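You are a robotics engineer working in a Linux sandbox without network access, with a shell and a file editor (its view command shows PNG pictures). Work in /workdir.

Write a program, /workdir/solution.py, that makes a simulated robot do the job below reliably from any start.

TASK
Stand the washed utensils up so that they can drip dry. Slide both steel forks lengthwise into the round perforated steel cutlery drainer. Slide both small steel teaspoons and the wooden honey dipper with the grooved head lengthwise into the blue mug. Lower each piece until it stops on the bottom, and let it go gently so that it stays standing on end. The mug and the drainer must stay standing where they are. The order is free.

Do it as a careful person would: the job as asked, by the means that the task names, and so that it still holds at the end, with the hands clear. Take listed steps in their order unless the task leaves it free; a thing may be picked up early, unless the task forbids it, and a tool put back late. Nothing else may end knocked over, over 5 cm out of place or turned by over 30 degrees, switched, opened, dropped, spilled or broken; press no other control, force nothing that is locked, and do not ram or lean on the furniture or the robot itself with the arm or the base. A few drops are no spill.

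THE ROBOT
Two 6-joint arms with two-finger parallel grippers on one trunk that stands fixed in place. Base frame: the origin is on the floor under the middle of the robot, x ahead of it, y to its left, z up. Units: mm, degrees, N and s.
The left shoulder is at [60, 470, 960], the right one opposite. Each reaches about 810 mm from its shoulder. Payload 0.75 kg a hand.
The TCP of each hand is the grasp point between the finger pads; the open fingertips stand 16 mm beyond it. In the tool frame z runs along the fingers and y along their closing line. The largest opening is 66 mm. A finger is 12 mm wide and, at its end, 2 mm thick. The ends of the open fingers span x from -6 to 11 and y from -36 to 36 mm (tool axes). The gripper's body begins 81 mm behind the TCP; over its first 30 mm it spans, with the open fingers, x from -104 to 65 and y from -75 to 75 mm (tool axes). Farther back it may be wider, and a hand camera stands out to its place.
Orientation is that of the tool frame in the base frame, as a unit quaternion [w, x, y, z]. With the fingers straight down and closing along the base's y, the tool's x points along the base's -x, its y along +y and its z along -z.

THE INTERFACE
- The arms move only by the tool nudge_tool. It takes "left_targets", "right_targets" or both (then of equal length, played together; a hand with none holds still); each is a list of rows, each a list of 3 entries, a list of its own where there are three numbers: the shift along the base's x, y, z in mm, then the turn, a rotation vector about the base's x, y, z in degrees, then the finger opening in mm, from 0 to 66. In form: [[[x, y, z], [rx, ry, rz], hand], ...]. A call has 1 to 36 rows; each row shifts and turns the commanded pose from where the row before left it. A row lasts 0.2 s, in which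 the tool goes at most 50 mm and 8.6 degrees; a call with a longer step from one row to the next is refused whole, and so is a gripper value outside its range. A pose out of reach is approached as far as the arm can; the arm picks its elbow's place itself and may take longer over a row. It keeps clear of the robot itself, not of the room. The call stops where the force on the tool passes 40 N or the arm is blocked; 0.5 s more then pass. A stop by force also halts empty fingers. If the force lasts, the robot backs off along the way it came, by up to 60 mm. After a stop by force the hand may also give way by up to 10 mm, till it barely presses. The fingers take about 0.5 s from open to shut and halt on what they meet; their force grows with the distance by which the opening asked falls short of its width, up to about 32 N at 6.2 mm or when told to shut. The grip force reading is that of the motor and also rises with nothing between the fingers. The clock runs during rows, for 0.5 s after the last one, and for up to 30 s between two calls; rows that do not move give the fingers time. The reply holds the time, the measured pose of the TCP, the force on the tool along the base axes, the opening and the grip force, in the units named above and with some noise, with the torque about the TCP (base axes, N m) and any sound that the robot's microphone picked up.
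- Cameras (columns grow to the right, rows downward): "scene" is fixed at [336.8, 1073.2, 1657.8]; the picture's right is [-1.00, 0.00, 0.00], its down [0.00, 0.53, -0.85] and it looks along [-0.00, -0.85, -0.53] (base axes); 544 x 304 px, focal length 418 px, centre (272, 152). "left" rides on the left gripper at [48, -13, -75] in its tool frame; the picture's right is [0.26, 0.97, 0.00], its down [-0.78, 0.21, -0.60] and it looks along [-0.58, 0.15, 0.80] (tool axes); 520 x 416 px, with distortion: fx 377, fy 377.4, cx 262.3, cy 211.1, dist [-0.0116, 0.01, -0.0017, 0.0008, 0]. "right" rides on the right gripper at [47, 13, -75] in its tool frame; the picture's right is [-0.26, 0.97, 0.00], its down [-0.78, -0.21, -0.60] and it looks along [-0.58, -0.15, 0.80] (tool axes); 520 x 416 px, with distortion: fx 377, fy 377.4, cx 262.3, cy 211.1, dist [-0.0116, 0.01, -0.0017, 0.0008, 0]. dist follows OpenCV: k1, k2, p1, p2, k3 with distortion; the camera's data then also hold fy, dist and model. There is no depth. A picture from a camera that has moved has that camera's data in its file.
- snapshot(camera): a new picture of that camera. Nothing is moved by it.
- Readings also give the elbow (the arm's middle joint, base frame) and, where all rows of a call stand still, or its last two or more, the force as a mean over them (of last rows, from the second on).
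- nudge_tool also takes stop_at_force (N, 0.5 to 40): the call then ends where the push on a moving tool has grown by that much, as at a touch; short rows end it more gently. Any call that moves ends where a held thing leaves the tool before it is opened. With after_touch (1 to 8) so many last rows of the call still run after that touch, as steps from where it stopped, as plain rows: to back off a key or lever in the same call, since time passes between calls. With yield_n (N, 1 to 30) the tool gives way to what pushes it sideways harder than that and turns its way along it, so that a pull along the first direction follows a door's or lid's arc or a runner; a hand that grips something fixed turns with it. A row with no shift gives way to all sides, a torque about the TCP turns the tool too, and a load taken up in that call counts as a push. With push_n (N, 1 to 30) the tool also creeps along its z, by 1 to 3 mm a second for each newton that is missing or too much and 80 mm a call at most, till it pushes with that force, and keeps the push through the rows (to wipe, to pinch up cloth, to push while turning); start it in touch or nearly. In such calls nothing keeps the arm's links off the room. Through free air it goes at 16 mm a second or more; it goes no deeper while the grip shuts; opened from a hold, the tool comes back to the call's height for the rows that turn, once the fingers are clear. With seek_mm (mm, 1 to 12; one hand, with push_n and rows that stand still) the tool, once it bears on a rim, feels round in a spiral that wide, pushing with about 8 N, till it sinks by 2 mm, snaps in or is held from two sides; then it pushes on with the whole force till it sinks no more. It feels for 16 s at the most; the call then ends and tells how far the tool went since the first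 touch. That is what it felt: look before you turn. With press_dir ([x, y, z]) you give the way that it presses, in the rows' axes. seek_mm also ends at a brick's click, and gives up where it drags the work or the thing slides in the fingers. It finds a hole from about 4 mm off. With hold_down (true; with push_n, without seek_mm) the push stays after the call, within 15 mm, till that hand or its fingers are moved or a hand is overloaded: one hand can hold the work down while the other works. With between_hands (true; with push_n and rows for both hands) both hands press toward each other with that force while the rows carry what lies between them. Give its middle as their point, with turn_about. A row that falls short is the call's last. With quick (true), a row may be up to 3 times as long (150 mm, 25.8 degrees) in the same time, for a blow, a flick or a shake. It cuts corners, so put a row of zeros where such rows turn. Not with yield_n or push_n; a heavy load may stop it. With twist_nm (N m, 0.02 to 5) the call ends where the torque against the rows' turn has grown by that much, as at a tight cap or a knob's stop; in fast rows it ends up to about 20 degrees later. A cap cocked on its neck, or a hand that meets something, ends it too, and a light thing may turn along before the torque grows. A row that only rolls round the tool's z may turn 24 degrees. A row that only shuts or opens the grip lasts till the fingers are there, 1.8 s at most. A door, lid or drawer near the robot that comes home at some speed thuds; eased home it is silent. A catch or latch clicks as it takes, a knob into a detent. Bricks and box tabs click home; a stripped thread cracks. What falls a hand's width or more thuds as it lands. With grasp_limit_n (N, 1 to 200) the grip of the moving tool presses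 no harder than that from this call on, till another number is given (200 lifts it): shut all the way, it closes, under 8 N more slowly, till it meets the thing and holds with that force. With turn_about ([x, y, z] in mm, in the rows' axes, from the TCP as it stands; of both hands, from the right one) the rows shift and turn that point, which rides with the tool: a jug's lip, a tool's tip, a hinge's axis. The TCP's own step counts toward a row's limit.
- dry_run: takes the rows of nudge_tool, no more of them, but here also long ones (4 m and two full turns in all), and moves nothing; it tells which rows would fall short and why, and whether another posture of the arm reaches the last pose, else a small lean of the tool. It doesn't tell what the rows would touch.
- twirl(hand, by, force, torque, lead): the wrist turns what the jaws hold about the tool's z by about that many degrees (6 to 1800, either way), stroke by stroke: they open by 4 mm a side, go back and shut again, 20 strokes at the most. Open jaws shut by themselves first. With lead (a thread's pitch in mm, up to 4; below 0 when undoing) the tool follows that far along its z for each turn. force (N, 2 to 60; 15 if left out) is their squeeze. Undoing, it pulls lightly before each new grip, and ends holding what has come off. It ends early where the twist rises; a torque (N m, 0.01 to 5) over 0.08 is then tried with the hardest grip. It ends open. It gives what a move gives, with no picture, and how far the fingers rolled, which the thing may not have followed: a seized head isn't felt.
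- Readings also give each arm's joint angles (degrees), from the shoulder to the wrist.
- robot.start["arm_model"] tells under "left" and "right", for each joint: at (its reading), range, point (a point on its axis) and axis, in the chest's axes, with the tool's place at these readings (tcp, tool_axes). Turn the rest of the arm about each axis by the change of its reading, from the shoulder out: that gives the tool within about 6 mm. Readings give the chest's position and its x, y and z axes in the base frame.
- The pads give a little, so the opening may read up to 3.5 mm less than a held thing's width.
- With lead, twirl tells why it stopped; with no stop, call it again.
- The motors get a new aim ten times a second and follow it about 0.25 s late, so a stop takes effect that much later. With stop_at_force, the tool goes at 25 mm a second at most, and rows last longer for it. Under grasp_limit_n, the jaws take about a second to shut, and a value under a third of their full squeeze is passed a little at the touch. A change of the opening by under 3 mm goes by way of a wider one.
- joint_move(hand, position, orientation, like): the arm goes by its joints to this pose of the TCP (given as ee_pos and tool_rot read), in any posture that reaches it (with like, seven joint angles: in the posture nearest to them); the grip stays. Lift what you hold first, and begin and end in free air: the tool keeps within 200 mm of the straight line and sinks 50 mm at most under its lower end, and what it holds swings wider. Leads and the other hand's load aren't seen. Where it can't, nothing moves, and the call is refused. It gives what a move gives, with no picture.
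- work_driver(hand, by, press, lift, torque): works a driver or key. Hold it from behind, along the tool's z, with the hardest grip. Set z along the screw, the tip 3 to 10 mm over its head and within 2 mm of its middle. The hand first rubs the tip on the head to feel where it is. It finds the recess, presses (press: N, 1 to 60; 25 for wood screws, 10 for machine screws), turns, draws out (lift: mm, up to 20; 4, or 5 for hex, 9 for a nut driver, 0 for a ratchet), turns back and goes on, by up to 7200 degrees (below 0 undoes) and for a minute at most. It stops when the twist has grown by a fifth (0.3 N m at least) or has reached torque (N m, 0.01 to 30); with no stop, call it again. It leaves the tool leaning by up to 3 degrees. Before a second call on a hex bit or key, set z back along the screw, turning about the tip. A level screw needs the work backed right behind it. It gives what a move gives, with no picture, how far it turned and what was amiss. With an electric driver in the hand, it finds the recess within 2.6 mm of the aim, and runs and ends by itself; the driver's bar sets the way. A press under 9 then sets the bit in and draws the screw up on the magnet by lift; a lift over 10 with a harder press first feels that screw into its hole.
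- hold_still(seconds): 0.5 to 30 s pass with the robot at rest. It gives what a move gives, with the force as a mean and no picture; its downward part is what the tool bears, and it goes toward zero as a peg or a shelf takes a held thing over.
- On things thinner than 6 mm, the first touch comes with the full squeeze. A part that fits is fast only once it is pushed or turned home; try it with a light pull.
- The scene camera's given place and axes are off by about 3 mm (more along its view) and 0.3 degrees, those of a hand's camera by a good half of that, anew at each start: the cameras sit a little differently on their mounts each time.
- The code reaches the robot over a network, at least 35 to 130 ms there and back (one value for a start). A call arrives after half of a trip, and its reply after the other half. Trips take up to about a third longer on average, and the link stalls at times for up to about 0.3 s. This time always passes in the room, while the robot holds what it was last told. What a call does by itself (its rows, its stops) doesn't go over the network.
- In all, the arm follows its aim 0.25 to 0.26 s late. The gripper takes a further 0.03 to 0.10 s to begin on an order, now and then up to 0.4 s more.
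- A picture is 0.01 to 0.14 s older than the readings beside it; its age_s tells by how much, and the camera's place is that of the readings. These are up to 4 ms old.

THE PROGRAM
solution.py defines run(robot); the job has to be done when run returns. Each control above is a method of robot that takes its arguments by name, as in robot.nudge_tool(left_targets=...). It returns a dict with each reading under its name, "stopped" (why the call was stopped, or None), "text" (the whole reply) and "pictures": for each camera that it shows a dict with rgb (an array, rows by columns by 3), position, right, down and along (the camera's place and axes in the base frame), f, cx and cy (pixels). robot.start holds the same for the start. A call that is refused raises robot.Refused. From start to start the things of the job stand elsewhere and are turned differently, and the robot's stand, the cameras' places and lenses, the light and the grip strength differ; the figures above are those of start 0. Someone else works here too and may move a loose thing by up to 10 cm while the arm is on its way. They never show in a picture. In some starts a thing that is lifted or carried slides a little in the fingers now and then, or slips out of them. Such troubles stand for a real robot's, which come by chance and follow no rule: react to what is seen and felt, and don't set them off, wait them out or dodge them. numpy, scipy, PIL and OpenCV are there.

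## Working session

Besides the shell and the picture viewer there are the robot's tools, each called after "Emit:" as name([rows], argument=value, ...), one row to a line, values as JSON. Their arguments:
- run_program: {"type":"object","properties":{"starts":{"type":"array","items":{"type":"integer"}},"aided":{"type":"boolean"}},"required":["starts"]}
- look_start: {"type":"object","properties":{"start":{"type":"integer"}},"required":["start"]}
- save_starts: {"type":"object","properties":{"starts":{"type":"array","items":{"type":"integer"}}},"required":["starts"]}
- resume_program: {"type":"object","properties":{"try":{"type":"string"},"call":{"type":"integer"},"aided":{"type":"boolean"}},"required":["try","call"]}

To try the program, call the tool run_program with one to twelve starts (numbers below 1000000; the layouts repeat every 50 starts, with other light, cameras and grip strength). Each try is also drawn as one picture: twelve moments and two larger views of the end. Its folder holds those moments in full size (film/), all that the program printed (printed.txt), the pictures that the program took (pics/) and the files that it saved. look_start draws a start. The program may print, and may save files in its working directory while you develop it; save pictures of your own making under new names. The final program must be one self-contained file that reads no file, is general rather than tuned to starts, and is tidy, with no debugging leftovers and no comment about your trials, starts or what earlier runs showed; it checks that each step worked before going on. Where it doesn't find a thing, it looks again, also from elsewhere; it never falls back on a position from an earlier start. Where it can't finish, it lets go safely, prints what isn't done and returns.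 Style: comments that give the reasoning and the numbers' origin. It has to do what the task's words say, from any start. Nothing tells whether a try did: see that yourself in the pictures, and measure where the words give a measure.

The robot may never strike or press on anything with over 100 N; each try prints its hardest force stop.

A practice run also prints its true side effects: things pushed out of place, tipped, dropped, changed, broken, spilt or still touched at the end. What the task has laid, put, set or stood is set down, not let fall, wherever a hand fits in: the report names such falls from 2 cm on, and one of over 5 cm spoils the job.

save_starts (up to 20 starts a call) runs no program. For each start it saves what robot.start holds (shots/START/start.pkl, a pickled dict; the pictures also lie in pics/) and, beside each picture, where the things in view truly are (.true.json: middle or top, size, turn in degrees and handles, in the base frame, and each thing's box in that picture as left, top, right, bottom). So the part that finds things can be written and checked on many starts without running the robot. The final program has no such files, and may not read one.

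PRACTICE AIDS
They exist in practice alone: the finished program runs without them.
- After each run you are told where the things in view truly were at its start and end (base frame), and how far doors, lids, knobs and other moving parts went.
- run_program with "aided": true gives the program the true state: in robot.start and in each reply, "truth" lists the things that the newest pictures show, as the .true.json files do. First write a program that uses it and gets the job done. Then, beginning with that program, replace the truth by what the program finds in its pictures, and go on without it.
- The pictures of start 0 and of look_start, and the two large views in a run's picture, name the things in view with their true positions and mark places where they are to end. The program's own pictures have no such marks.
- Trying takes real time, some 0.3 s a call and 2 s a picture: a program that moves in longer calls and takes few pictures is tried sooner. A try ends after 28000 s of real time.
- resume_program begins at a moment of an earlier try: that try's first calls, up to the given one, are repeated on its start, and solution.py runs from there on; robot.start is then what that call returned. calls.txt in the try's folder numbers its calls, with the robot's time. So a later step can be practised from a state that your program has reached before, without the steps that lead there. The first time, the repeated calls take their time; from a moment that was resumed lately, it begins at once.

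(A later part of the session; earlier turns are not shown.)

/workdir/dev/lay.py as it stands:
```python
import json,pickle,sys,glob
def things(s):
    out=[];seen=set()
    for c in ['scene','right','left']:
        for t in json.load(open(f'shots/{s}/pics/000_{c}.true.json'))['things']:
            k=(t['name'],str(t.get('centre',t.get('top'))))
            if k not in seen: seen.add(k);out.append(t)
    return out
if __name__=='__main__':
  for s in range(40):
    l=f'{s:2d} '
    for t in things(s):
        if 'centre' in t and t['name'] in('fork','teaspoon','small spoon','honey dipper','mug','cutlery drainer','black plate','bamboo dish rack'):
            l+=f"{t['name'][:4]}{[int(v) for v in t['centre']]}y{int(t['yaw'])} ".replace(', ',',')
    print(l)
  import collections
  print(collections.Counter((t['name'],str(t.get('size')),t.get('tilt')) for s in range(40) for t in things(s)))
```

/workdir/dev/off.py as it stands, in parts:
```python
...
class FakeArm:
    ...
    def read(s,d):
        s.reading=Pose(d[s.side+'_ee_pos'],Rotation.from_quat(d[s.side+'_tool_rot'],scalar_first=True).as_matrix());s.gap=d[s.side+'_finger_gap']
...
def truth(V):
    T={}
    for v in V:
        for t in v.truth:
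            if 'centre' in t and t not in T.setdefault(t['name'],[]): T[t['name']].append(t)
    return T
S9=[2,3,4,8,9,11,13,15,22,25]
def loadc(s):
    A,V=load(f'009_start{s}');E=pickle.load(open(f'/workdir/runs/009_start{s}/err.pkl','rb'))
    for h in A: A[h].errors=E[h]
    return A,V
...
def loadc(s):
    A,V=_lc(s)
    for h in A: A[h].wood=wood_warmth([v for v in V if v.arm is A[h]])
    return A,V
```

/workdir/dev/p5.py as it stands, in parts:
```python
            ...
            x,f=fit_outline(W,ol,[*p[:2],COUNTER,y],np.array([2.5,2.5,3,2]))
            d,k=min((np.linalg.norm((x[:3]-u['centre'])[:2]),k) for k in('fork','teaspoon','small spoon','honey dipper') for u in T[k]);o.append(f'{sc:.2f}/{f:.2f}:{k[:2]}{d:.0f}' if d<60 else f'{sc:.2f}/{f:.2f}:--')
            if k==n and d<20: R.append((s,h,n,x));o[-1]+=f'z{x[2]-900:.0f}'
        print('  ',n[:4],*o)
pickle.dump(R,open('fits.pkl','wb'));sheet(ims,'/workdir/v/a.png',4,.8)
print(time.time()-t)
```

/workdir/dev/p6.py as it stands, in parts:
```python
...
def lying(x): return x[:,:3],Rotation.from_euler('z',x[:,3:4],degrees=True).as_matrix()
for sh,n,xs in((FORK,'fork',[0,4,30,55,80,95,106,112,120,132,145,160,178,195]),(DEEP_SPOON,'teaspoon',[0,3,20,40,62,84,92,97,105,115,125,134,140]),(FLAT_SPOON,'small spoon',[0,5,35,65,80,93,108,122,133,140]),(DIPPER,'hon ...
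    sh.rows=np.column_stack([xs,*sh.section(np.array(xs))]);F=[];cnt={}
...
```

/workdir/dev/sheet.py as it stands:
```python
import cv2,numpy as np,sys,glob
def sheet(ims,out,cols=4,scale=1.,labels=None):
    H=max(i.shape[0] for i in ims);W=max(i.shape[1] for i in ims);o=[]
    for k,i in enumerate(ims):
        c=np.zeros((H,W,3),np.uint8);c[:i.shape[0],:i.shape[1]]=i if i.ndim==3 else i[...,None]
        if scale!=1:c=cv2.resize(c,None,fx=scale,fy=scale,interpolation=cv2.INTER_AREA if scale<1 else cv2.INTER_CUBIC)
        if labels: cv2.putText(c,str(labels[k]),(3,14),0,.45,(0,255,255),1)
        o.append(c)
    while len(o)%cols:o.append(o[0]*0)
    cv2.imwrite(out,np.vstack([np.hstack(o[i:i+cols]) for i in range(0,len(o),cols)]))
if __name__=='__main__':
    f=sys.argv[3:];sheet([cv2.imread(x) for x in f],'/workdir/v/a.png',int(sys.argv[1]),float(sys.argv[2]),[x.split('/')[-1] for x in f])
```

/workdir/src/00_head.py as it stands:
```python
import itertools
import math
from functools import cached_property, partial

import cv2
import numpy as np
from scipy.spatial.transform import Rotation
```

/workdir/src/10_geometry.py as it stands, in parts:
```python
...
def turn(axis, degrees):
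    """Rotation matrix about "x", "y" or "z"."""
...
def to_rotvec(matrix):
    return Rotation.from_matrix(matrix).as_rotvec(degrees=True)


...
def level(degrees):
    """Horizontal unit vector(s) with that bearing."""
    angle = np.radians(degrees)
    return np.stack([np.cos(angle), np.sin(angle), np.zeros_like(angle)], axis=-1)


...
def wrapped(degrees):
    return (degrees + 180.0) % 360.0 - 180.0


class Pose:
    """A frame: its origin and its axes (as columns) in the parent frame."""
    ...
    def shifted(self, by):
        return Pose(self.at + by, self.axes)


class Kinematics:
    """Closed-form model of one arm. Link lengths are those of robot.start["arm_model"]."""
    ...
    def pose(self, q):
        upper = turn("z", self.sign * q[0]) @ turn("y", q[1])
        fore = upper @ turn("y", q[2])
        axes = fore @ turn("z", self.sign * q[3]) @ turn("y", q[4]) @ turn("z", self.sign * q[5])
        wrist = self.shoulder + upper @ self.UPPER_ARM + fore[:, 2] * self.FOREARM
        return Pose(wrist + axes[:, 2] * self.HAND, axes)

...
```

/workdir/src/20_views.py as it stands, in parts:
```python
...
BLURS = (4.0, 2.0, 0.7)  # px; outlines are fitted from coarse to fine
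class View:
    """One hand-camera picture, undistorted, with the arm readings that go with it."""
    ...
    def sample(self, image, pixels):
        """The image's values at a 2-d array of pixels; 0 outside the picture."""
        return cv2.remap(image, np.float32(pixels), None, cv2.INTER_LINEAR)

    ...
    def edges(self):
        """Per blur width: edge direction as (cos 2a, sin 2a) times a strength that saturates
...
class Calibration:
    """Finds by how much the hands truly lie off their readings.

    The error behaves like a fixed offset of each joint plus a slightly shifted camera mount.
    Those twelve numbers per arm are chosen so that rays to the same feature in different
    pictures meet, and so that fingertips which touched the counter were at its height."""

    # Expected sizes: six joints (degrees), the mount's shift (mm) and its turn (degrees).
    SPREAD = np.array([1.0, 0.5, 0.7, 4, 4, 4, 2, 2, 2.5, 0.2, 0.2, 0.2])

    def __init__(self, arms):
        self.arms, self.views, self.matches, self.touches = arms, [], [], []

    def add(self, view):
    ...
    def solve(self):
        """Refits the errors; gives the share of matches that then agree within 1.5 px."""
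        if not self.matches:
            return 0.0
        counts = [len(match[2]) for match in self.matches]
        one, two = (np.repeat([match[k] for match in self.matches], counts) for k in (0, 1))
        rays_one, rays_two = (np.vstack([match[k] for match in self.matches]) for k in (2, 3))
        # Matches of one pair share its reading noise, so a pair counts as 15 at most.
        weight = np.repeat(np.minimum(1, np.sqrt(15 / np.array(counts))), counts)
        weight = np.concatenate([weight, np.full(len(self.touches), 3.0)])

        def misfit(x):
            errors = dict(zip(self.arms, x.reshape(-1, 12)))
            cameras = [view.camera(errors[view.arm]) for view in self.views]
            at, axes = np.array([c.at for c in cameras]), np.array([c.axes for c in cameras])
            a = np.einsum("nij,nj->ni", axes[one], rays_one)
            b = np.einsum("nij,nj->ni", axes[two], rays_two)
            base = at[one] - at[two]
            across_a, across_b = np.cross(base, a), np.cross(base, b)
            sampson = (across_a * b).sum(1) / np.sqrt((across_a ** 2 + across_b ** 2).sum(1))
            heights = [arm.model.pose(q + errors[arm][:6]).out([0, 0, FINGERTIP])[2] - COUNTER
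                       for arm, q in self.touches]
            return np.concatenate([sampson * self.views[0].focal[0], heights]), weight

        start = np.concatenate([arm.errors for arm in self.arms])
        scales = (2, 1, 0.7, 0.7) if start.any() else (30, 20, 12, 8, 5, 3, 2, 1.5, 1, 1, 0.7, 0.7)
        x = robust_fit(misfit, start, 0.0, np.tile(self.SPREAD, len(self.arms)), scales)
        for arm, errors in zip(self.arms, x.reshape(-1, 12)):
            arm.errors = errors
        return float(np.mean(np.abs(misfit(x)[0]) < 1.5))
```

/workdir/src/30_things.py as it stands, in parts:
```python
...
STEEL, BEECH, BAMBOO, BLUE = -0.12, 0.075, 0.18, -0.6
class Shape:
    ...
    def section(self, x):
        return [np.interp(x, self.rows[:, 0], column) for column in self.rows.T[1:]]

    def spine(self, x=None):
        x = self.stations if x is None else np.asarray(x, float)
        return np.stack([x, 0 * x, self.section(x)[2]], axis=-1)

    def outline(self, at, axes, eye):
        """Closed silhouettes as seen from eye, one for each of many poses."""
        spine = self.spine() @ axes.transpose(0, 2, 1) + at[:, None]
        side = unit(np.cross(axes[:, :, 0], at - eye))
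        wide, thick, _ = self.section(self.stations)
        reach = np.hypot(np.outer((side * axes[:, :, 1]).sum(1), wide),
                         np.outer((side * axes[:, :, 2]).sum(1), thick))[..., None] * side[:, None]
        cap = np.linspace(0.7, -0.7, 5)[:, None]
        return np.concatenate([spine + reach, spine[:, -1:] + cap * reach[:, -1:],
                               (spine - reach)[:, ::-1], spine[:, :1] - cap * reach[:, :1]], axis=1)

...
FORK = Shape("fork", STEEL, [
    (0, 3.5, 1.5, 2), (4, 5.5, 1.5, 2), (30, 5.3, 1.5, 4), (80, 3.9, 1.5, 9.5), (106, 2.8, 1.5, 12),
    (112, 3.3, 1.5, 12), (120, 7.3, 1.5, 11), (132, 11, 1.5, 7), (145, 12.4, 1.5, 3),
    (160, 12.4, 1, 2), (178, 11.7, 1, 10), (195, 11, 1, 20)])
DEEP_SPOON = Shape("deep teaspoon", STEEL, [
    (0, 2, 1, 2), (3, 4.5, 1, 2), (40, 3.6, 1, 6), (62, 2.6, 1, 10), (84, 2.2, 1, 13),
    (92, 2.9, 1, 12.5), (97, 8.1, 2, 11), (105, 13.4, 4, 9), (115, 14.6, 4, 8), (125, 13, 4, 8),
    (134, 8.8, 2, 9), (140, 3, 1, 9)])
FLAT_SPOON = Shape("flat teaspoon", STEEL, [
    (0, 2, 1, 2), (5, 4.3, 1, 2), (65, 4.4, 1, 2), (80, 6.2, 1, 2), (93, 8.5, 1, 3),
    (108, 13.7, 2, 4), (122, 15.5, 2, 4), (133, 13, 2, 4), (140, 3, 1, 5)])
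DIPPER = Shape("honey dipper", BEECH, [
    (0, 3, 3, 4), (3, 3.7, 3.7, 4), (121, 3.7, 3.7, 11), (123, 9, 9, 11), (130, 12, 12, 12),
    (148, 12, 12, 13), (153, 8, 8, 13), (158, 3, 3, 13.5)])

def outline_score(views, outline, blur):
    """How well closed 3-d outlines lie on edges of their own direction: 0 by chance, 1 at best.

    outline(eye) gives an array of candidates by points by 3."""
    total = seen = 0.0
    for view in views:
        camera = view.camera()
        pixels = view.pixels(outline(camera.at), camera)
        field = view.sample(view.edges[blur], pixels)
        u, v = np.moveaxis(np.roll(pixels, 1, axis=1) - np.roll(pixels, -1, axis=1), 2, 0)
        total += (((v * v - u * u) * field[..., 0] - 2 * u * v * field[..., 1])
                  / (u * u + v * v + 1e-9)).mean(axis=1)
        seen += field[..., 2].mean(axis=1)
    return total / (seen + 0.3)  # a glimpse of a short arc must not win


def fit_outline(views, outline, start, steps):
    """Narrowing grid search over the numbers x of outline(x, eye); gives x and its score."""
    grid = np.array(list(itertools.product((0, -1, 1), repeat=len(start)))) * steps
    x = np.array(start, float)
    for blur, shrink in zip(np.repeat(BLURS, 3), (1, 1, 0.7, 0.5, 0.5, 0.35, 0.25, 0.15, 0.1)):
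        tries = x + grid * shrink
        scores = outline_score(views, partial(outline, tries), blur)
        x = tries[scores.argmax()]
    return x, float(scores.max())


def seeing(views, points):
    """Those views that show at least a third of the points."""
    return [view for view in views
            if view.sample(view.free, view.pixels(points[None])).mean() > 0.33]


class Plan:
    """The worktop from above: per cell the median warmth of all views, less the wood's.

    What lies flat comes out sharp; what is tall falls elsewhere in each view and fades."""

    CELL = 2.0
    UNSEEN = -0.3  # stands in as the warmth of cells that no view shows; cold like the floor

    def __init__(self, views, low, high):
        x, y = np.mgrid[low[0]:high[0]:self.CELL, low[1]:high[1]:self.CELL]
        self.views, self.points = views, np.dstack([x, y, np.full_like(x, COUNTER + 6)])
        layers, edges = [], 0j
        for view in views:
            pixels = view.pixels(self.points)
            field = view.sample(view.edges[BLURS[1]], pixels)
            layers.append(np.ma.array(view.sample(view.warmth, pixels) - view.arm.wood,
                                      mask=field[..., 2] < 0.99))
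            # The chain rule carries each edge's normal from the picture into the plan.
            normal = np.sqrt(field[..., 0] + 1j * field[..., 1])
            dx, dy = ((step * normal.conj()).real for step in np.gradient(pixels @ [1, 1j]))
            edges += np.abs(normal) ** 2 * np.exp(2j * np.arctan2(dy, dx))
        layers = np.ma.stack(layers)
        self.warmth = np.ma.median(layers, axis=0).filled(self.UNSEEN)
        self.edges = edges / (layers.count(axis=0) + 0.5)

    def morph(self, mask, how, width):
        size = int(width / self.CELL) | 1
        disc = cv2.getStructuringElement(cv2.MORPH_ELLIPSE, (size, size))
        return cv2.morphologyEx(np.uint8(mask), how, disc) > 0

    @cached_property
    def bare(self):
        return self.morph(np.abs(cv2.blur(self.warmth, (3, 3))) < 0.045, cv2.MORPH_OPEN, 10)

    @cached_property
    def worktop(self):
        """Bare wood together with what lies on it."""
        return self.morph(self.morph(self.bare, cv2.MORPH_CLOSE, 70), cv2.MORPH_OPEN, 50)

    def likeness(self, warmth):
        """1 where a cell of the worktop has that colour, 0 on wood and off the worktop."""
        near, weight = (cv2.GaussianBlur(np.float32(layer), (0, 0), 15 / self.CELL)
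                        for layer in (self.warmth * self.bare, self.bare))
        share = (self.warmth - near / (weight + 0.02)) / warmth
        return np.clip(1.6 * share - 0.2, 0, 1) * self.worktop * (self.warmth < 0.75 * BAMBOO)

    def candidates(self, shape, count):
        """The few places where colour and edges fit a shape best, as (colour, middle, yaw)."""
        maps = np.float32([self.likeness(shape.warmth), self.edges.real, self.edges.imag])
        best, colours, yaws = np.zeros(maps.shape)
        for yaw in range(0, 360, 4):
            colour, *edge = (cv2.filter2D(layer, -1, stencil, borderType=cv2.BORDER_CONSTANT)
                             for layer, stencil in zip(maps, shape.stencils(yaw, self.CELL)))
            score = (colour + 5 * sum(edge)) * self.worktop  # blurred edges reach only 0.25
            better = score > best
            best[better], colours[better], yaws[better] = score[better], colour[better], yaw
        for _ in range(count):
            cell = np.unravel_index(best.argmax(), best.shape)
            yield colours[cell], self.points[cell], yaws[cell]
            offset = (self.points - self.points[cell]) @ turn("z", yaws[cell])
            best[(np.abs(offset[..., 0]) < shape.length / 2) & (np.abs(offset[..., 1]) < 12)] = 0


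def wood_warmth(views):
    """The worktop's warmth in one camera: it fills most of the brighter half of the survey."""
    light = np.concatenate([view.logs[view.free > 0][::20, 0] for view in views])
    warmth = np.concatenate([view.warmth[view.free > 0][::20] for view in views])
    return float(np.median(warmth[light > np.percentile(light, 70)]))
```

```bash
cd /workdir && df -h /workdir | tail -1 && ls runs/009_start2 runs/009_start2/pics | head -20 && head -5 runs/009_start2/calls.txt && python3 - <<'E'
p='src/20_views.py';s=open(p).read()
s=s.replace('''    pictures meet, and so that fingertips which touched the counter were at its height."""''','''    pictures meet. What is left is a shift of some millimetres that hand and camera share, so
    each hand acts on what its own camera saw."""''')
s=s.replace("self.arms, self.views, self.matches, self.touches = arms, [], [], []","self.arms, self.views, self.matches = arms, [], []")
s=s.replace("        weight = np.concatenate([weight, np.full(len(self.touches), 3.0)])\n","")
a=s.index("            heights = [arm");b=s.index("        start = np.concatenate")
s=s[:a]+"            return sampson * self.views[0].focal[0], weight\n\n"+s[b:]
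open(p,'w').write(s)
p='src/30_things.py';s=open(p).read()
s=s.replace('''def outline_score(views''','''class Piece:
    """A utensil at a pose, and how well the pictures bear that out."""

    def __init__(self, shape, pose, score=0.0):
        self.shape, self.pose, self.score = shape, pose, score
        self.spine = pose.out(shape.spine())
        self.middle = self.spine.mean(axis=0)

    def balls(self):
        return np.column_stack([self.pose.out(self.shape.balls[:, :3]), self.shape.balls[:, 3]])

    def overlaps(self, other):
        """Whether two finds are the same thing; crossing ones share less than half their length."""
        return np.mean(cdist(self.spine, other.spine).min(axis=1) < 14) > 0.5


def outline_score(views''')
s=s.replace('''    def outline(self, at''','''    @cached_property
    def balls(self):
        """Spheres (x, y, z, radius) along both edges and the middle, for clearances."""
        x = np.linspace(0, self.length, 21)
        wide, thick, height = self.section(x)
        return np.unique(np.vstack([np.column_stack([x, side * (wide - thick), height, thick])
                                    for side in (-1, 0, 1)]), axis=0)

    def outline(self, at''')
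s=s.replace('''class Plan:''','''def fit_lying(views, shape, middle, yaw, lift=3.0):
    """Fits a piece that lies flat about there. With lift=0 the worktop's height is kept."""

    def poses(x):
        axes = Rotation.from_euler("z", x[:, 3:], degrees=True).as_matrix()
        return x[:, :3] - axes[:, :, 0] * shape.length / 2, axes

    views = seeing(views, middle + np.outer(shape.stations - shape.length / 2, level(yaw)))
    x, score = fit_outline(views, lambda x, eye: shape.outline(*poses(x), eye),
                           [*middle, yaw], [2.5, 2.5, lift, 2])
    return Piece(shape, Pose(*(part[0] for part in poses(x[None]))), score)


class Plan:''')
s=s.replace('''    x = np.array(start, float)
    for blur, shrink''','''    x = np.array(start, float)
    if not views:
        return x, 0.0
    for blur, shrink''')
s=s.replace('''            yield colours[cell], self.points[cell], yaws[cell]''','''            yield colours[cell], np.append(self.points[cell][:2], COUNTER), yaws[cell]''')
s=s.replace('''def wood_warmth''','''    def pieces(self):
        """Everything that looks like a utensil, likeliest first, each by its best-fitting shape."""
        finds, kept = [], []
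        for shape in (FORK, DEEP_SPOON, FLAT_SPOON, DIPPER):
            for colour, middle, yaw in self.candidates(shape, 7):
                if colour > 0.25:
                    finds.append(fit_lying(self.views, shape, middle, yaw))
                    finds[-1].score *= colour ** 0.5
        for piece in sorted(finds, key=lambda piece: -piece.score * piece.shape.length ** 0.3):
            if piece.score > 0.2 and not any(piece.overlaps(other) for other in kept):
                kept.append(piece)
        return kept

    def distances(self, mask):
        """A function that gives the horizontal distance of points from the masked cells."""
        field = self.CELL * (distance_transform_edt(~mask) - distance_transform_edt(mask))
        if not mask.any():
            field[:] = 1000.0

        def distance(points):
            cells = np.rint((points[..., :2] - self.points[0, 0, :2]) / self.CELL).astype(int)
            cells = np.clip(cells, 0, np.array(mask.shape) - 1)
            return field[cells[..., 0], cells[..., 1]]

        return distance

    def rack(self):
        """Footprint of the bamboo dish rack: the hull of its colour, and all that lies behind."""
        bamboo = self.morph(self.warmth > 0.75 * BAMBOO, cv2.MORPH_OPEN, 6)
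        _, patches = cv2.connectedComponents(np.uint8(self.morph(bamboo, cv2.MORPH_DILATE, 24)))
        mask = np.zeros(bamboo.shape, np.uint8)
        if bamboo.any():
            rows, columns = np.nonzero(bamboo & (patches == np.bincount(patches[bamboo]).argmax()))
            front = rows < rows.min() + 80 / self.CELL  # tall parts smear out behind the feet
            cv2.fillConvexPoly(mask, cv2.convexHull(np.int32([columns[front], rows[front]]).T), 1)
        return np.maximum.accumulate(mask, axis=0) > 0


class Vessel:
    """The mug or the drainer: an upright cylinder that is found by its rim."""

    def __init__(self, name, radius, wall, height, depth):
        self.name, self.radius, self.inside = name, radius, radius - wall
        self.height, self.depth = height, depth
        self.ring = radius * level(np.arange(0, 360, 5.0))
        self.rim = None  # middle of the opening
        self.handle = None  # bearing of a blue handle
        self.contents = []  # pieces, placed relative to the rim

    def standing(self):
        return [Piece(piece.shape, piece.pose.shifted(self.rim)) for piece in self.contents]

    def find(self, views, low, high):
        """Searches that patch of the worktop; tells whether the rim was found."""
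        grid = np.mgrid[low[0]:high[0]:4.0, low[1]:high[1]:4.0].reshape(2, -1).T
        grid = np.column_stack([grid, np.full(len(grid), COUNTER + self.height)])
        scores = outline_score(views, lambda eye: grid[:, None] + self.ring[::3], BLURS[1])
        fits = []
        for _ in range(3):
            guess = grid[scores.argmax()]
            scores[np.linalg.norm(grid - guess, axis=1) < 20] = -1
            fits.append(fit_outline(seeing(views, guess + self.ring),
                                    lambda x, eye: x[:, None] + self.ring, guess, [3, 3, 3]))
        rim, score = max(fits, key=lambda fit: fit[1])
        note("rim", self.name, rim, [round(fit[1], 2) for fit in fits])
        if score < 0.42:
            return False
        self.rim = rim
        return True

    def find_handle(self, views):
        """The handle is where a column 32 mm outside the wall looks blue from all sides."""
        bearings = np.arange(0, 360, 5.0)
        columns = (self.rim + (self.radius + 32) * level(bearings)[:, None]
                   - np.outer([30, 38, 46], UP))
        blue = bare = 0.0
        for view in views:
            pixels = view.pixels(columns)
            warmth = view.sample(view.warmth, pixels) - view.arm.wood
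            blue += view.sample(view.free, pixels) * (warmth < 0.7 * BLUE)
            bare += view.sample(view.free, pixels) * (warmth > 0.4 * STEEL)
        self.handle = bearings[gaussian_filter1d((blue - bare).sum(1), 1.5, mode="wrap").argmax()]

    def distance(self, points):
        """From the vessel taken as solid, with its handle and what stands in it."""
        offset = points - self.rim
        aside = np.linalg.norm(offset[:, :2], axis=1) - self.radius
        if self.handle is not None:
            ear = offset - (self.radius + 20) * level(self.handle)
            aside = np.minimum(aside, np.linalg.norm(ear[:, :2], axis=1) - 18)
        above = offset[:, 2]
        distance = np.where((aside > 0) & (above > 0), np.hypot(aside, above),
                            np.maximum(aside, above))
        for piece in self.contents:
            distance = np.minimum(distance, cdist(offset, piece.spine[:25:3]).min(axis=1) - 4)
        return distance


def wood_warmth''').replace('''< 12)] = 0


    def pieces''','''< 12)] = 0

    def pieces''')
open(p,'w').write(s)
p='src/00_head.py';s=open(p).read()
s=s.replace('from scipy.spatial.t','from scipy.ndimage import distance_transform_edt, gaussian_filter1d\nfrom scipy.spatial.distance import cdist\nfrom scipy.spatial.t')
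open(p,'w').write(s)
E
echo "def note(*a): print(*a)" >> dev/off.py
cat > dev/p8.py <<'E'
from off import *
import off;off.note=lambda*a:0
ims=[]
for s in S9:
    A,V=loadc(s);T=truth(V);t=time.time();lo,hi=(150,-540),(750,420)
    M=Vessel('mug',39,3,95,88);M.find(V,lo,hi);M.find_handle(V);P=Plan(V,lo,hi);r=P.rack()
    im=cv2.applyColorMap(np.uint8(np.clip(P.warmth*400+128,0,255)),cv2.COLORMAP_TURBO);im[r]//=2;im[~P.worktop]//=2
    print(s,'handle err',wrapped(M.handle-T['mug'][0]['yaw']),'blue',np.percentile(P.warmth[P.warmth<-.4],[20,50,80]))
    for h in A:
        o=[]
        for p in Plan([v for v in V if v.arm.side==h],lo,hi).pieces():
            d,k=min((np.linalg.norm((p.middle-u['centre'])[:2]),k) for k in('fork','teaspoon','small spoon','honey dipper') for u in T[k]);o.append(f'{p.shape.name[:4]}{p.score:.2f}:'+(f'{k[:2]}{d:.0f}' if d<30 else '--'))
            if d>=30: cv2.polylines(im,[np.int32((p.spine[:,1::-1]-lo[::-1])/2)],0,(255,255,255) if h=='left' else (255,0,255))
        print('   ',h,*o)
    ims.append(im[::-1,::-1])
print(time.time()-t);sheet(ims[:9],'/workdir/v/a.png',3,1,S9)
E
cd dev && python3 p8.py
```

```text
/dev/vda        252G  2.0G   80G   3% /
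runs/009_start2:
calls.txt
err.pkl
film
film.png
hist.pkl
log.pkl
pics
printed.txt
solution.py

runs/009_start2/pics:
000_left.json
000_left.png
000_right.json
000_right.png
000_scene.json
000_scene.png
003_right.json
003_right.png
1 2.4 s nudge_tool
2 3.9 s nudge_tool
3 3.9 s snapshot
4 6.5 s nudge_tool
5 6.5 s snapshotTraceback (most recent call last):
  File "/workdir/dev/p8.py", line 6, in <module>
    M=Vessel('mug',39,3,95,88);M.find(V,lo,hi);M.find_handle(V);P=Plan(V,lo,hi);r=P.rack()
                               ~~~~~~^^^^^^^^^
  File "/workdir/src/30_things.py", line 255, in find
    scores = outline_score(views, lambda eye: grid[:, None] + self.ring[::3], BLURS[1])
  File "/workdir/src/30_things.py", line 97, in outline_score
    field = view.sample(view.edges[blur], pixels)
  File "/workdir/src/20_views.py", line 56, in sample
    return cv2.remap(image, np.float32(pixels), None, cv2.INTER_LINEAR)
           ~~~~~~~~~^^^^^^^^^^^^^^^^^^^^^^^^^^^^^^^^^^^^^^^^^^^^^^^^^^^
cv2.error: OpenCV(4.12.0) /io/opencv/modules/imgproc/src/imgwarp.cpp:1713: error: (-215:Assertion failed) dst.cols < SHRT_MAX && dst.rows < SHRT_MAX && src.cols < SHRT_MAX && src.rows < SHRT_MAX in function 'remap'
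```

View /workdir/v/a.png

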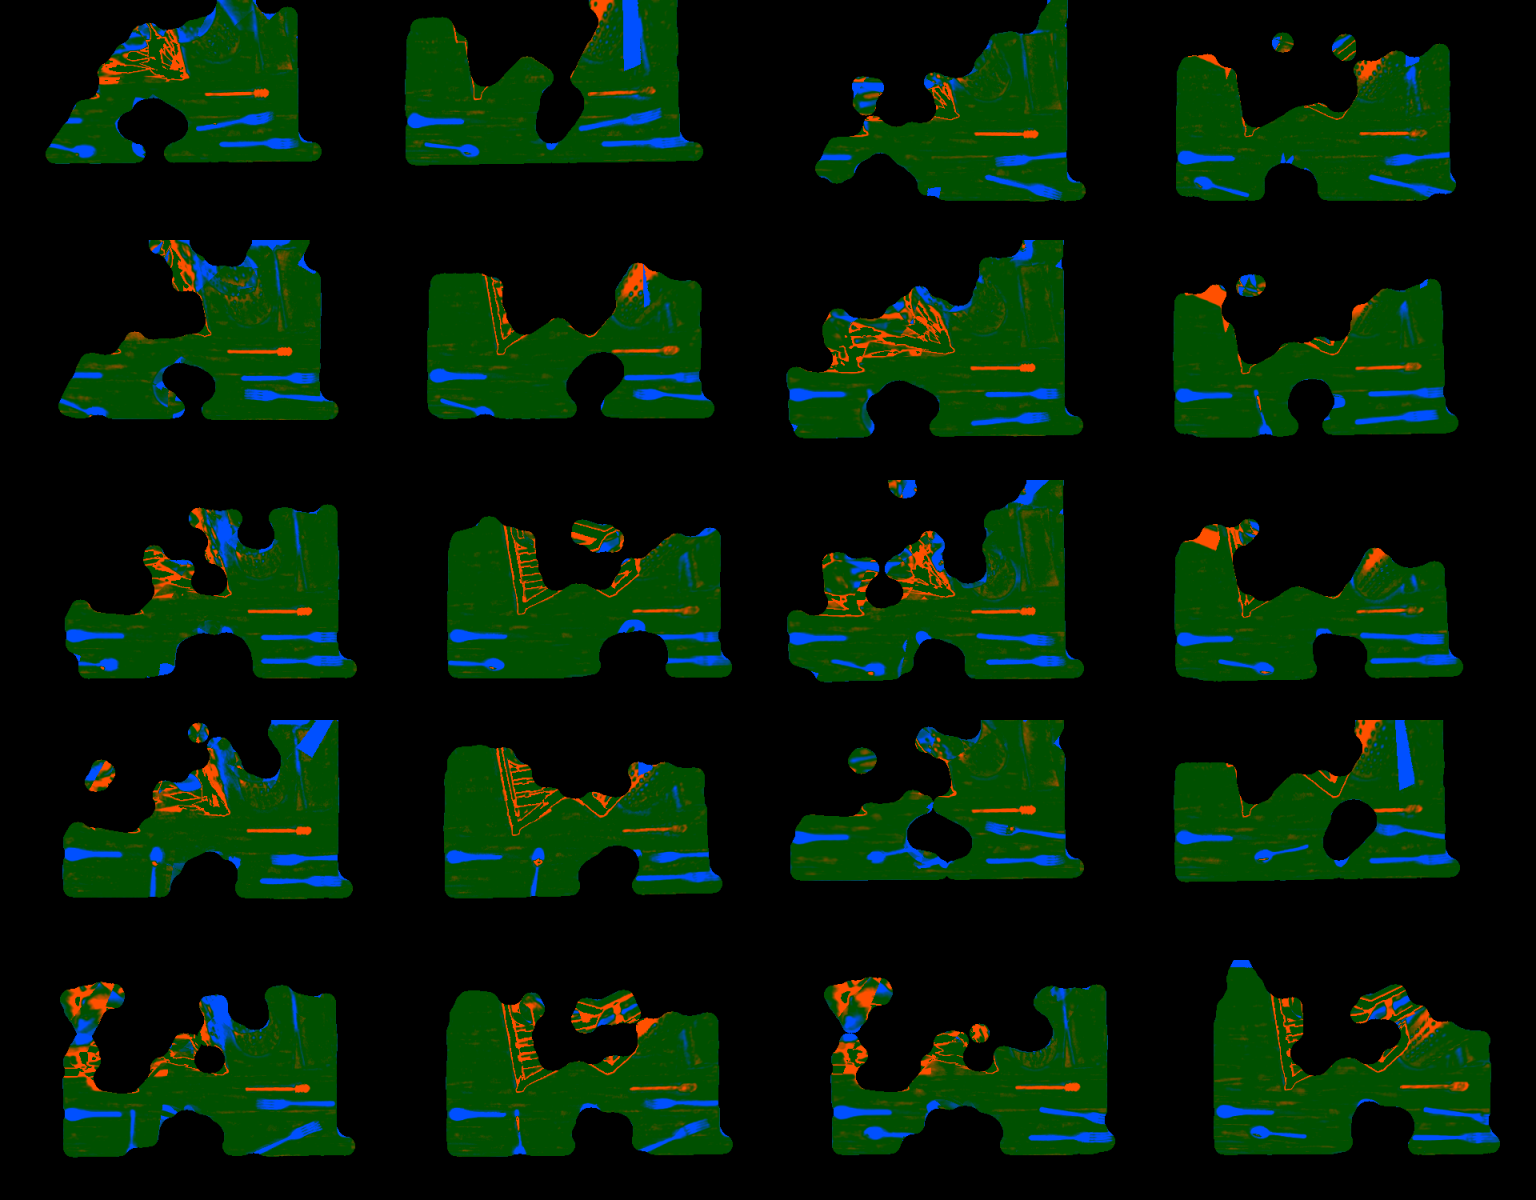

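```bash
cd /workdir && python3 - <<'E'
p='src/30_things.py';s=open(p).read()
s=s.replace('low[0]:high[0]:4.0, low[1]:high[1]:4.0','low[0]:high[0]:5.0, low[1]:high[1]:5.0')
s=s.replace('def __init__(self, views, low, high):','def __init__(self, views, low, high, vessels):')
s=s.replace('''            field = view.sample(view.edges[BLURS[1]], pixels)
''','''            field = view.edges[BLURS[1]].copy()
            for vessel in vessels:
                cv2.fillConvexPoly(field, cv2.convexHull(np.int32(view.pixels(vessel.hull()))), 0)
            field = view.sample(field, pixels)
''')
s=s.replace('''    def standing(self):''','''    def hull(self):
        return self.rim + np.vstack([self.ring, self.ring - self.height * UP])

    def standing(self):''')
open(p,'w').write(s)
E
cd dev && sed -i "s/M.find_handle(V);P=Plan(V,lo,hi)/M.find_handle(V);D=Vessel('dr',57,2,135,132);D.find(V[:9],lo,hi);P=Plan(V,lo,hi,[M,D])/; s/==h\],lo,hi)/==h],lo,hi,[M,D])/" p8.py && python3 p8.py
```

```text
2 handle err 2.0 blue [-0.6 -0.5 -0.5]
    right fork0.50:fo6 hone0.49:ho7 fork0.41:fo7 deep0.33:te12 fork0.24:--
    left fork0.48:fo3 fork0.46:fo5 deep0.50:te11 flat0.47:sm13 hone0.38:ho4 fork0.26:-- flat0.26:fo18
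3 handle err -2.0 blue [-0.5 -0.4 -0.4]
    right fork0.46:fo6 hone0.49:ho6 fork0.45:fo6
    left fork0.47:fo8 deep0.48:te5 hone0.46:ho6 flat0.43:sm6 fork0.32:fo6
4 handle err 3.0 blue [-0.6 -0.5 -0.4]
    right hone0.50:ho4 fork0.47:fo2 fork0.46:fo4 deep0.28:te3
    left flat0.51:sm1 hone0.45:ho9 deep0.47:te2 fork0.36:fo6 fork0.32:fo7
8 handle err 2.0 blue [-0.7 -0.6 -0.6]
    right hone0.49:ho11 fork0.45:fo10 fork0.43:fo9 flat0.44:sm17
    left fork0.52:fo12 fork0.48:fo13 hone0.44:ho13 flat0.43:sm6 deep0.27:te6
9 handle err -2.0 blue [-0.4 -0.4 -0.4]
    right hone0.52:ho2 fork0.47:fo5 flat0.47:sm4 fork0.42:fo5 deep0.26:te6 fork0.21:--
    left flat0.54:sm2 deep0.46:te3 hone0.40:ho7 flat0.29:fo27 fork0.27:fo6 fork0.22:--
11 handle err 1.0 blue [-0.5 -0.4 -0.4]
    right fork0.47:fo3 hone0.48:ho6 fork0.43:fo5 flat0.46:sm20 deep0.41:te20 fork0.22:--
    left fork0.51:fo4 fork0.49:fo4 deep0.47:te5 flat0.43:sm8 hone0.42:ho5 fork0.21:--
13 handle err -6.0 blue [-0.6 -0.5 -0.4]
    right fork0.45:fo2 hone0.48:ho2 fork0.44:fo2 flat0.44:sm6 deep0.31:te6 fork0.23:--
    left fork0.46:fo17 flat0.49:sm9 deep0.37:te11 hone0.35:ho15 fork0.27:fo22 fork0.22:--
15 handle err 2.0 blue [-0.6 -0.6 -0.4]
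    right hone0.51:ho6 fork0.47:fo4 fork0.41:fo7 flat0.42:sm9 deep0.28:te4 fork0.23:--
    left fork0.51:fo6 flat0.45:sm5 deep0.43:te4 fork0.32:fo7 hone0.28:ho8 fork0.26:--
22 handle err 0.0 blue [-0.5 -0.5 -0.4]
    right hone0.54:ho7 fork0.45:fo7 flat0.49:sm7 fork0.44:fo8 deep0.25:te6
    left flat0.55:sm5 hone0.40:ho9 fork0.32:fo10 fork0.31:fo11 deep0.28:te5
25 handle err 2.0 blue [-0.5 -0.5 -0.5]
    right hone0.52:ho9 fork0.47:fo11 flat0.47:sm11 fork0.40:fo10 deep0.36:te12
    left flat0.56:sm10 deep0.52:te10 hone0.45:ho14 fork0.41:fo16 fork0.33:fo13 fork0.21:--
15.338510036468506
```

View /workdir/v/a.png

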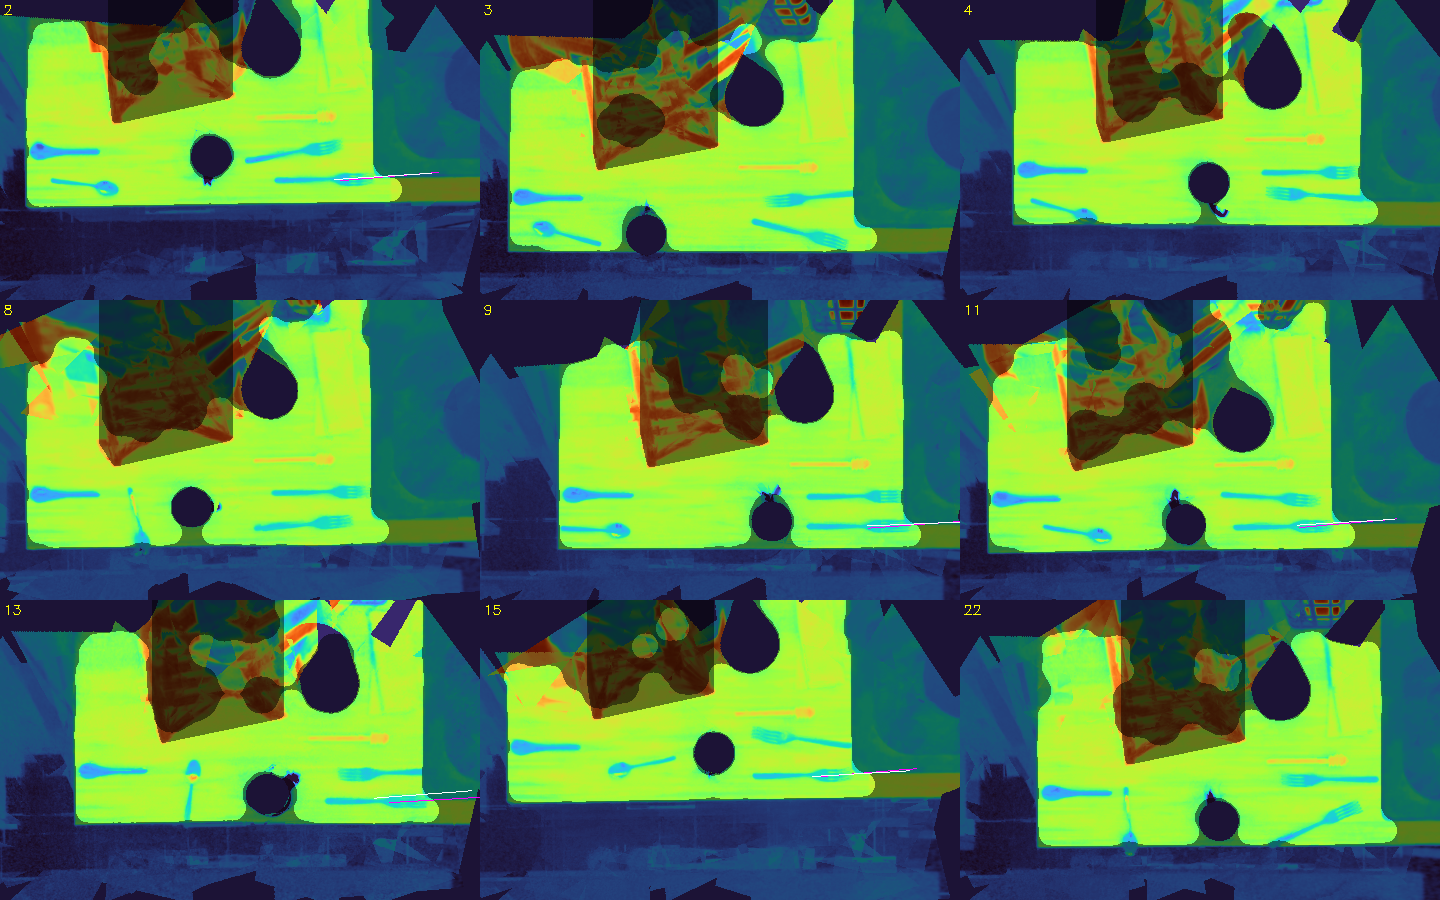

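```bash
cd /workdir && python3 - <<'E'
p='src/30_things.py';s=open(p).read()
s=s.replace('''                    finds[-1].score *= colour ** 0.5
''','''                    finds[-1].score *= (colour * np.mean(off_worktop(finds[-1].spine) < 15)) ** 0.5
''').replace("        finds, kept = [], []\n","        finds, kept, off_worktop = [], [], self.distances(self.worktop)\n")
open(p,'w').write(s)
E
cat > src/40_arm.py <<'E'


# ---------------------------------------------------------------- moving one arm

class Setback(Exception):
    """A step did not work out; the message says what was seen or felt."""


def hand_axes(heading, tilt=0.0, roll=0.0):
    """Fingers down with the camera looking toward heading, then tipped that way and rolled."""
    return turn("z", heading) @ turn("x", roll) @ turn("y", 180 - tilt)


class Arm:
    """One arm, moved in calibrated poses."""

    # How far each joint trails its command through friction, in degrees; measured by
    # coming to the same command from both sides.
    FRICTION = np.array([0.18, 0.85, 0.5, 0.27, 0.27, 0.27])
    WIDE = 66.0

    def __init__(self, robot, side):
        self.robot, self.side, self.model = robot, side, Kinematics(side, robot.start)
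        self.errors = np.zeros(12)  # see Calibration
        self.wood = 0.0  # the worktop's warmth in this camera
        self.opening = self.WIDE
        self.held = None  # the piece in the fingers, in tool axes
        self.lead = np.zeros(6)  # the part of FRICTION that the command is now ahead by
        self.read(robot.start)
        self.aim = self.tool

    def read(self, reply):
        w, x, y, z = reply[self.side + "_tool_rot"]
        self.reading = Pose(reply[self.side + "_ee_pos"],
                            Rotation.from_quat([x, y, z, w]).as_matrix())
        self.gap = reply[self.side + "_finger_gap"]

    @property
    def tool(self):
        return self.model.pose(self.model.joints(self.reading) + self.errors[:6])

    def line(self, start, goal, step=30.0):
        """Poses along a straight line, or None. The hand turns as it would if all joints moved
        evenly, which keeps the wrist from passing through its stops."""
        first, last = self.model.joints(start), self.model.joints(goal)
        if first is None or last is None:
            return None
        count = int(max(np.linalg.norm(goal.at - start.at) / step, np.abs(last - first).max() / 7))
        return [Pose(start.at + (goal.at - start.at) * share,
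                     self.model.pose(first + (last - first) * share).axes)
                for share in np.linspace(0, 1, count + 2)[1:]]

    def follow(self, poses, onward=False):
        """Moves through the poses. Rows count from where the hand is read to be, which takes out
        its sag; with onward they count from the last aim, so that a touch shows as a lag."""
        if poses is None:
            raise Setback("the place is out of reach")
        joints = self.model.joints(self.aim if onward else self.tool) - self.errors[:6]
        last, rows = self.model.pose(joints + self.lead), []
        for self.aim in poses:
            step = self.model.joints(self.aim) - self.errors[:6] - joints
            joints = joints + step
            self.lead = np.clip(self.lead + self.FRICTION * step / 0.1, -self.FRICTION, self.FRICTION)
            command = self.model.pose(joints + self.lead)
            shift, twist = command.at - last.at, to_rotvec(command.axes @ last.axes.T)
            parts = int(max(np.linalg.norm(shift) / 49, np.linalg.norm(twist) / 8.5)) + 1
            rows += [[(shift / parts).tolist(), (twist / parts).tolist(), self.opening]] * parts
            last = command
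        self.send(rows + self.still(1))

    def still(self, count):
        return [[[0, 0, 0], [0, 0, 0], self.opening]] * count

    def send(self, rows):
        for first in range(0, len(rows), 36):
            reply = self.robot.nudge_tool(**{self.side + "_targets": rows[first:first + 36]})
            self.read(reply)
            if reply["stopped"]:
                self.aim = self.tool
                raise Setback(f"the {self.side} arm was stopped: {reply['stopped']}")

    def move(self, goal, step=30.0, onward=False):
        self.follow(self.line(self.aim if onward else self.tool, goal, step), onward)

    def set_fingers(self, opening):
        self.opening = float(opening)
        self.send(self.still(3))

    def look(self):
        return View(self.robot.snapshot(camera=self.side)["pictures"][self.side], self)

    def sink(self, goal, start, beyond):
        """Feels down from `start` mm over the goal to `beyond` mm under it. Joint friction drowns
        the force reading, so a touch is told by the hand staying behind its 2.5 mm steps.
        Gives the height over the goal at which it stopped, or None."""
        heights = [self.tool.at[2] - goal.at[2]]
        for height in np.arange(start - 2.5, -beyond, -2.5):
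            self.move(goal.shifted(height * UP), onward=True)
            heights.append(self.tool.at[2] - goal.at[2])
            if len(heights) > 3 and heights[-4] - heights[-1] < 2.5:
                note("sink", np.array(heights), self.tool.at - goal.at)
                return heights[-1]
        note("sink, no touch", np.array(heights))
        return None

    def balls(self, pose, opening):
        """Spheres (x, y, z, radius) round the hand and forearm at a pose."""
        half = opening / 2
        hand = np.array(
            [(x, side * (half + y), z, radius) for side in (-1, 1) for x, y, z, radius in (
                (1, -3, 10, 6), (0, -2, -6, 11), (-11, 7, -28, 11), (11, 7, -28, 11),  # fingers
                (-16, 12, -55, 15), (16, 12, -55, 15), (0, 20, -103, 25))]  # ... and their rail
            + [(45, 0, -97, 27), (-45, 0, -108, 30), (-85, 0, -106, 28),  # camera and its bracket
               (0, 0, -145, 42), (0, 0, -200, 42)])  # motor and wrist
        wrist = pose.out([0, 0, -self.model.HAND])
        q = self.model.joints(pose)
        toward_elbow = -(turn("z", self.model.sign * q[0]) @ turn("y", q[1] + q[2]))[:, 2]
        forearm = wrist + np.outer([60, 120, 180, 240, 300], toward_elbow)
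        return np.column_stack([np.vstack([pose.out(hand[:, :3]), forearm]),
                                np.append(hand[:, 3], np.full(5, 38))])
E
cat > dev/hook.py <<'E'


# ---- dev hook
import pickle as _pk, traceback as _tb
np.set_printoptions(precision=1,suppress=True,linewidth=200)
_LOG=[]
def note(*a): print(f'[{len(_LOG)-1}]',*[round(float(x),2) if isinstance(x,(float,np.floating)) else x for x in a])
def _slim(d):
    d=dict(d);d['pictures']={k:{**p,'rgb':cv2.imencode('.png',np.ascontiguousarray(p['rgb']))[1]} for k,p in d.get('pictures',{}).items()};return d
class _Rec:
    def __init__(s,r): s._r=r;s.start=r.start;s.Refused=r.Refused;_LOG.append(('start',{},_slim(r.start)))
    def __getattr__(s,n):
        def f(**k):
            d=getattr(s._r,n)(**k);_LOG.append((n,k,_slim(d)));return d
        return f
_run=run
def run(robot):
    try: _run(_Rec(robot))
    finally: _pk.dump(_LOG,open('log.pkl','wb'))
E
cat > build.sh <<'E'
#!/bin/sh
# build.sh [extra dev file]  -> dev solution.py with logging hook
cd /workdir && cat src/*.py $1 dev/hook.py > solution.py && python3 -c "import ast;ast.parse(open('solution.py').read())"
E
chmod +x build.sh; python3 dev/lay.py | cut -c1-250 | sed -e 's/ blac[^ ]*//; s/ bamb[^ ]*//' | head -24
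```

```text
 0 fork[345,-230,911]y-90 fork[402,-210,911]y83 teas[312,252,907]y90 smal[409,284,902]y0 hone[469,-178,909]y0 mug[336,3,947]y-85 cutl[610,-129,967]y-72 
 1 fork[345,-280,911]y-90 fork[405,-280,911]y-90 teas[328,158,907]y-74 smal[409,234,902]y0 hone[469,-228,909]y0 mug[350,-25,947]y90 cutl[610,-179,967]y-72 
 2 fork[395,-230,911]y-90 fork[449,-172,911]y-81 teas[389,245,907]y-101 smal[459,284,902]y0 hone[519,-178,909]y0 mug[425,-5,947]y168 cutl[660,-129,967]y-72 
 3 fork[289,-219,911]y-104 fork[360,-253,912]y96 teas[283,245,907]y75 smal[359,284,902]y0 hone[419,-178,909]y0 mug[303,89,947]y7 cutl[560,-129,967]y-72 
 4 fork[359,-290,911]y87 fork[405,-280,911]y-90 teas[328,213,907]y-108 smal[409,234,902]y0 hone[469,-228,909]y0 mug[365,-79,947]y-178 cutl[591,-203,967]y-92 
 5 fork[351,-206,911]y87 fork[405,-230,911]y-90 teas[337,238,907]y93 smal[409,284,902]y0 hone[469,-178,909]y0 mug[372,-16,947]y-2 cutl[569,-144,967]y170 
 6 fork[289,-336,911]y-83 fork[355,-330,911]y-90 teas[279,157,907]y88 smal[359,184,902]y0 hone[419,-278,909]y0 mug[347,-127,947]y83 cutl[560,-229,967]y-72 
 7 fork[345,-280,911]y-90 fork[399,-295,911]y-89 teas[335,223,907]y78 smal[409,234,902]y0 hone[469,-228,909]y0 mug[376,-88,947]y-128 cutl[610,-179,967]y-72 
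 8 fork[291,-193,911]y-85 fork[355,-230,911]y-90 teas[303,140,907]y-169 smal[359,284,902]y0 hone[419,-178,909]y0 mug[327,10,947]y-92 cutl[560,-129,967]y-72 
 9 fork[295,-330,911]y-90 fork[355,-330,911]y-90 teas[288,191,907]y-93 smal[359,184,902]y0 hone[419,-278,909]y0 mug[323,-162,947]y2 cutl[560,-229,967]y-72 
10 fork[286,-327,911]y-78 fork[355,-330,911]y-90 teas[263,141,907]y-91 smal[359,184,902]y0 hone[419,-278,909]y0 mug[305,-137,947]y20 cutl[560,-229,967]y-72 
11 fork[295,-230,911]y-90 fork[353,-206,911]y-95 teas[289,182,907]y-102 smal[359,284,902]y0 hone[419,-178,909]y0 mug[314,-27,947]y34 cutl[507,-151,967]y-93 
12 fork[345,-280,911]y-90 fork[405,-280,911]y-90 teas[372,106,907]y17 smal[409,234,902]y0 hone[469,-228,909]y0 mug[349,-50,947]y104 cutl[610,-179,967]y-72 
13 fork[345,-330,911]y-90 fork[401,-358,912]y93 teas[356,29,907]y-9 smal[409,184,902]y0 hone[469,-278,909]y0 mug[361,-141,947]y-59 cutl[579,-241,967]y102 
14 fork[345,-230,911]y-90 fork[424,-160,911]y-90 teas[357,231,907]y91 smal[409,284,902]y0 hone[469,-178,909]y0 mug[354,40,947]y-33 cutl[582,-143,967]y-97 
15 fork[395,-230,911]y-90 fork[466,-233,911]y83 teas[418,91,907]y104 smal[459,284,902]y0 hone[519,-178,909]y0 mug[425,-51,947]y168 cutl[660,-129,967]y-72 
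16 fork[330,-284,911]y77 fork[427,-286,911]y90 teas[367,83,907]y-11 smal[409,234,902]y0 hone[469,-228,909]y0 mug[349,-96,947]y-93 cutl[558,-202,967]y-180 
17 fork[345,-330,911]y-90 fork[399,-336,911]y-83 teas[317,122,907]y84 smal[409,184,902]y0 hone[469,-278,909]y0 mug[374,-50,947]y-63 cutl[610,-229,967]y-72 
18 fork[345,-230,911]y-90 fork[408,-160,911]y-99 teas[341,166,907]y-82 smal[409,284,902]y0 hone[469,-178,909]y0 mug[388,40,947]y0 cutl[610,-129,967]y-72 
19 fork[338,-311,911]y-83 fork[405,-330,911]y-90 teas[359,39,907]y-155 smal[409,184,902]y0 hone[469,-278,909]y0 cutl[610,-229,967]y-72 mug[364,-132,947]y-2 
20 fork[352,-252,911]y87 fork[420,-291,911]y91 teas[351,132,907]y179 smal[409,234,902]y0 hone[469,-228,909]y0 mug[352,-72,947]y51 cutl[610,-179,967]y-72 
21 fork[345,-330,911]y-90 fork[414,-335,911]y93 teas[332,130,907]y77 smal[409,184,902]y0 hone[469,-278,909]y0 mug[358,-102,947]y121 cutl[610,-229,967]y-72 
22 fork[290,-291,911]y-65 fork[382,-325,911]y91 teas[301,82,907]y-177 smal[359,184,902]y0 hone[419,-278,909]y0 mug[316,-92,947]y30 cutl[560,-229,967]y-72 
23 fork[295,-280,911]y-90 fork[355,-280,911]y-90 teas[361,62,907]y-105 smal[359,234,902]y0 hone[419,-228,909]y0 mug[332,-109,947]y-1 cutl[532,-190,967]y-175 
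```

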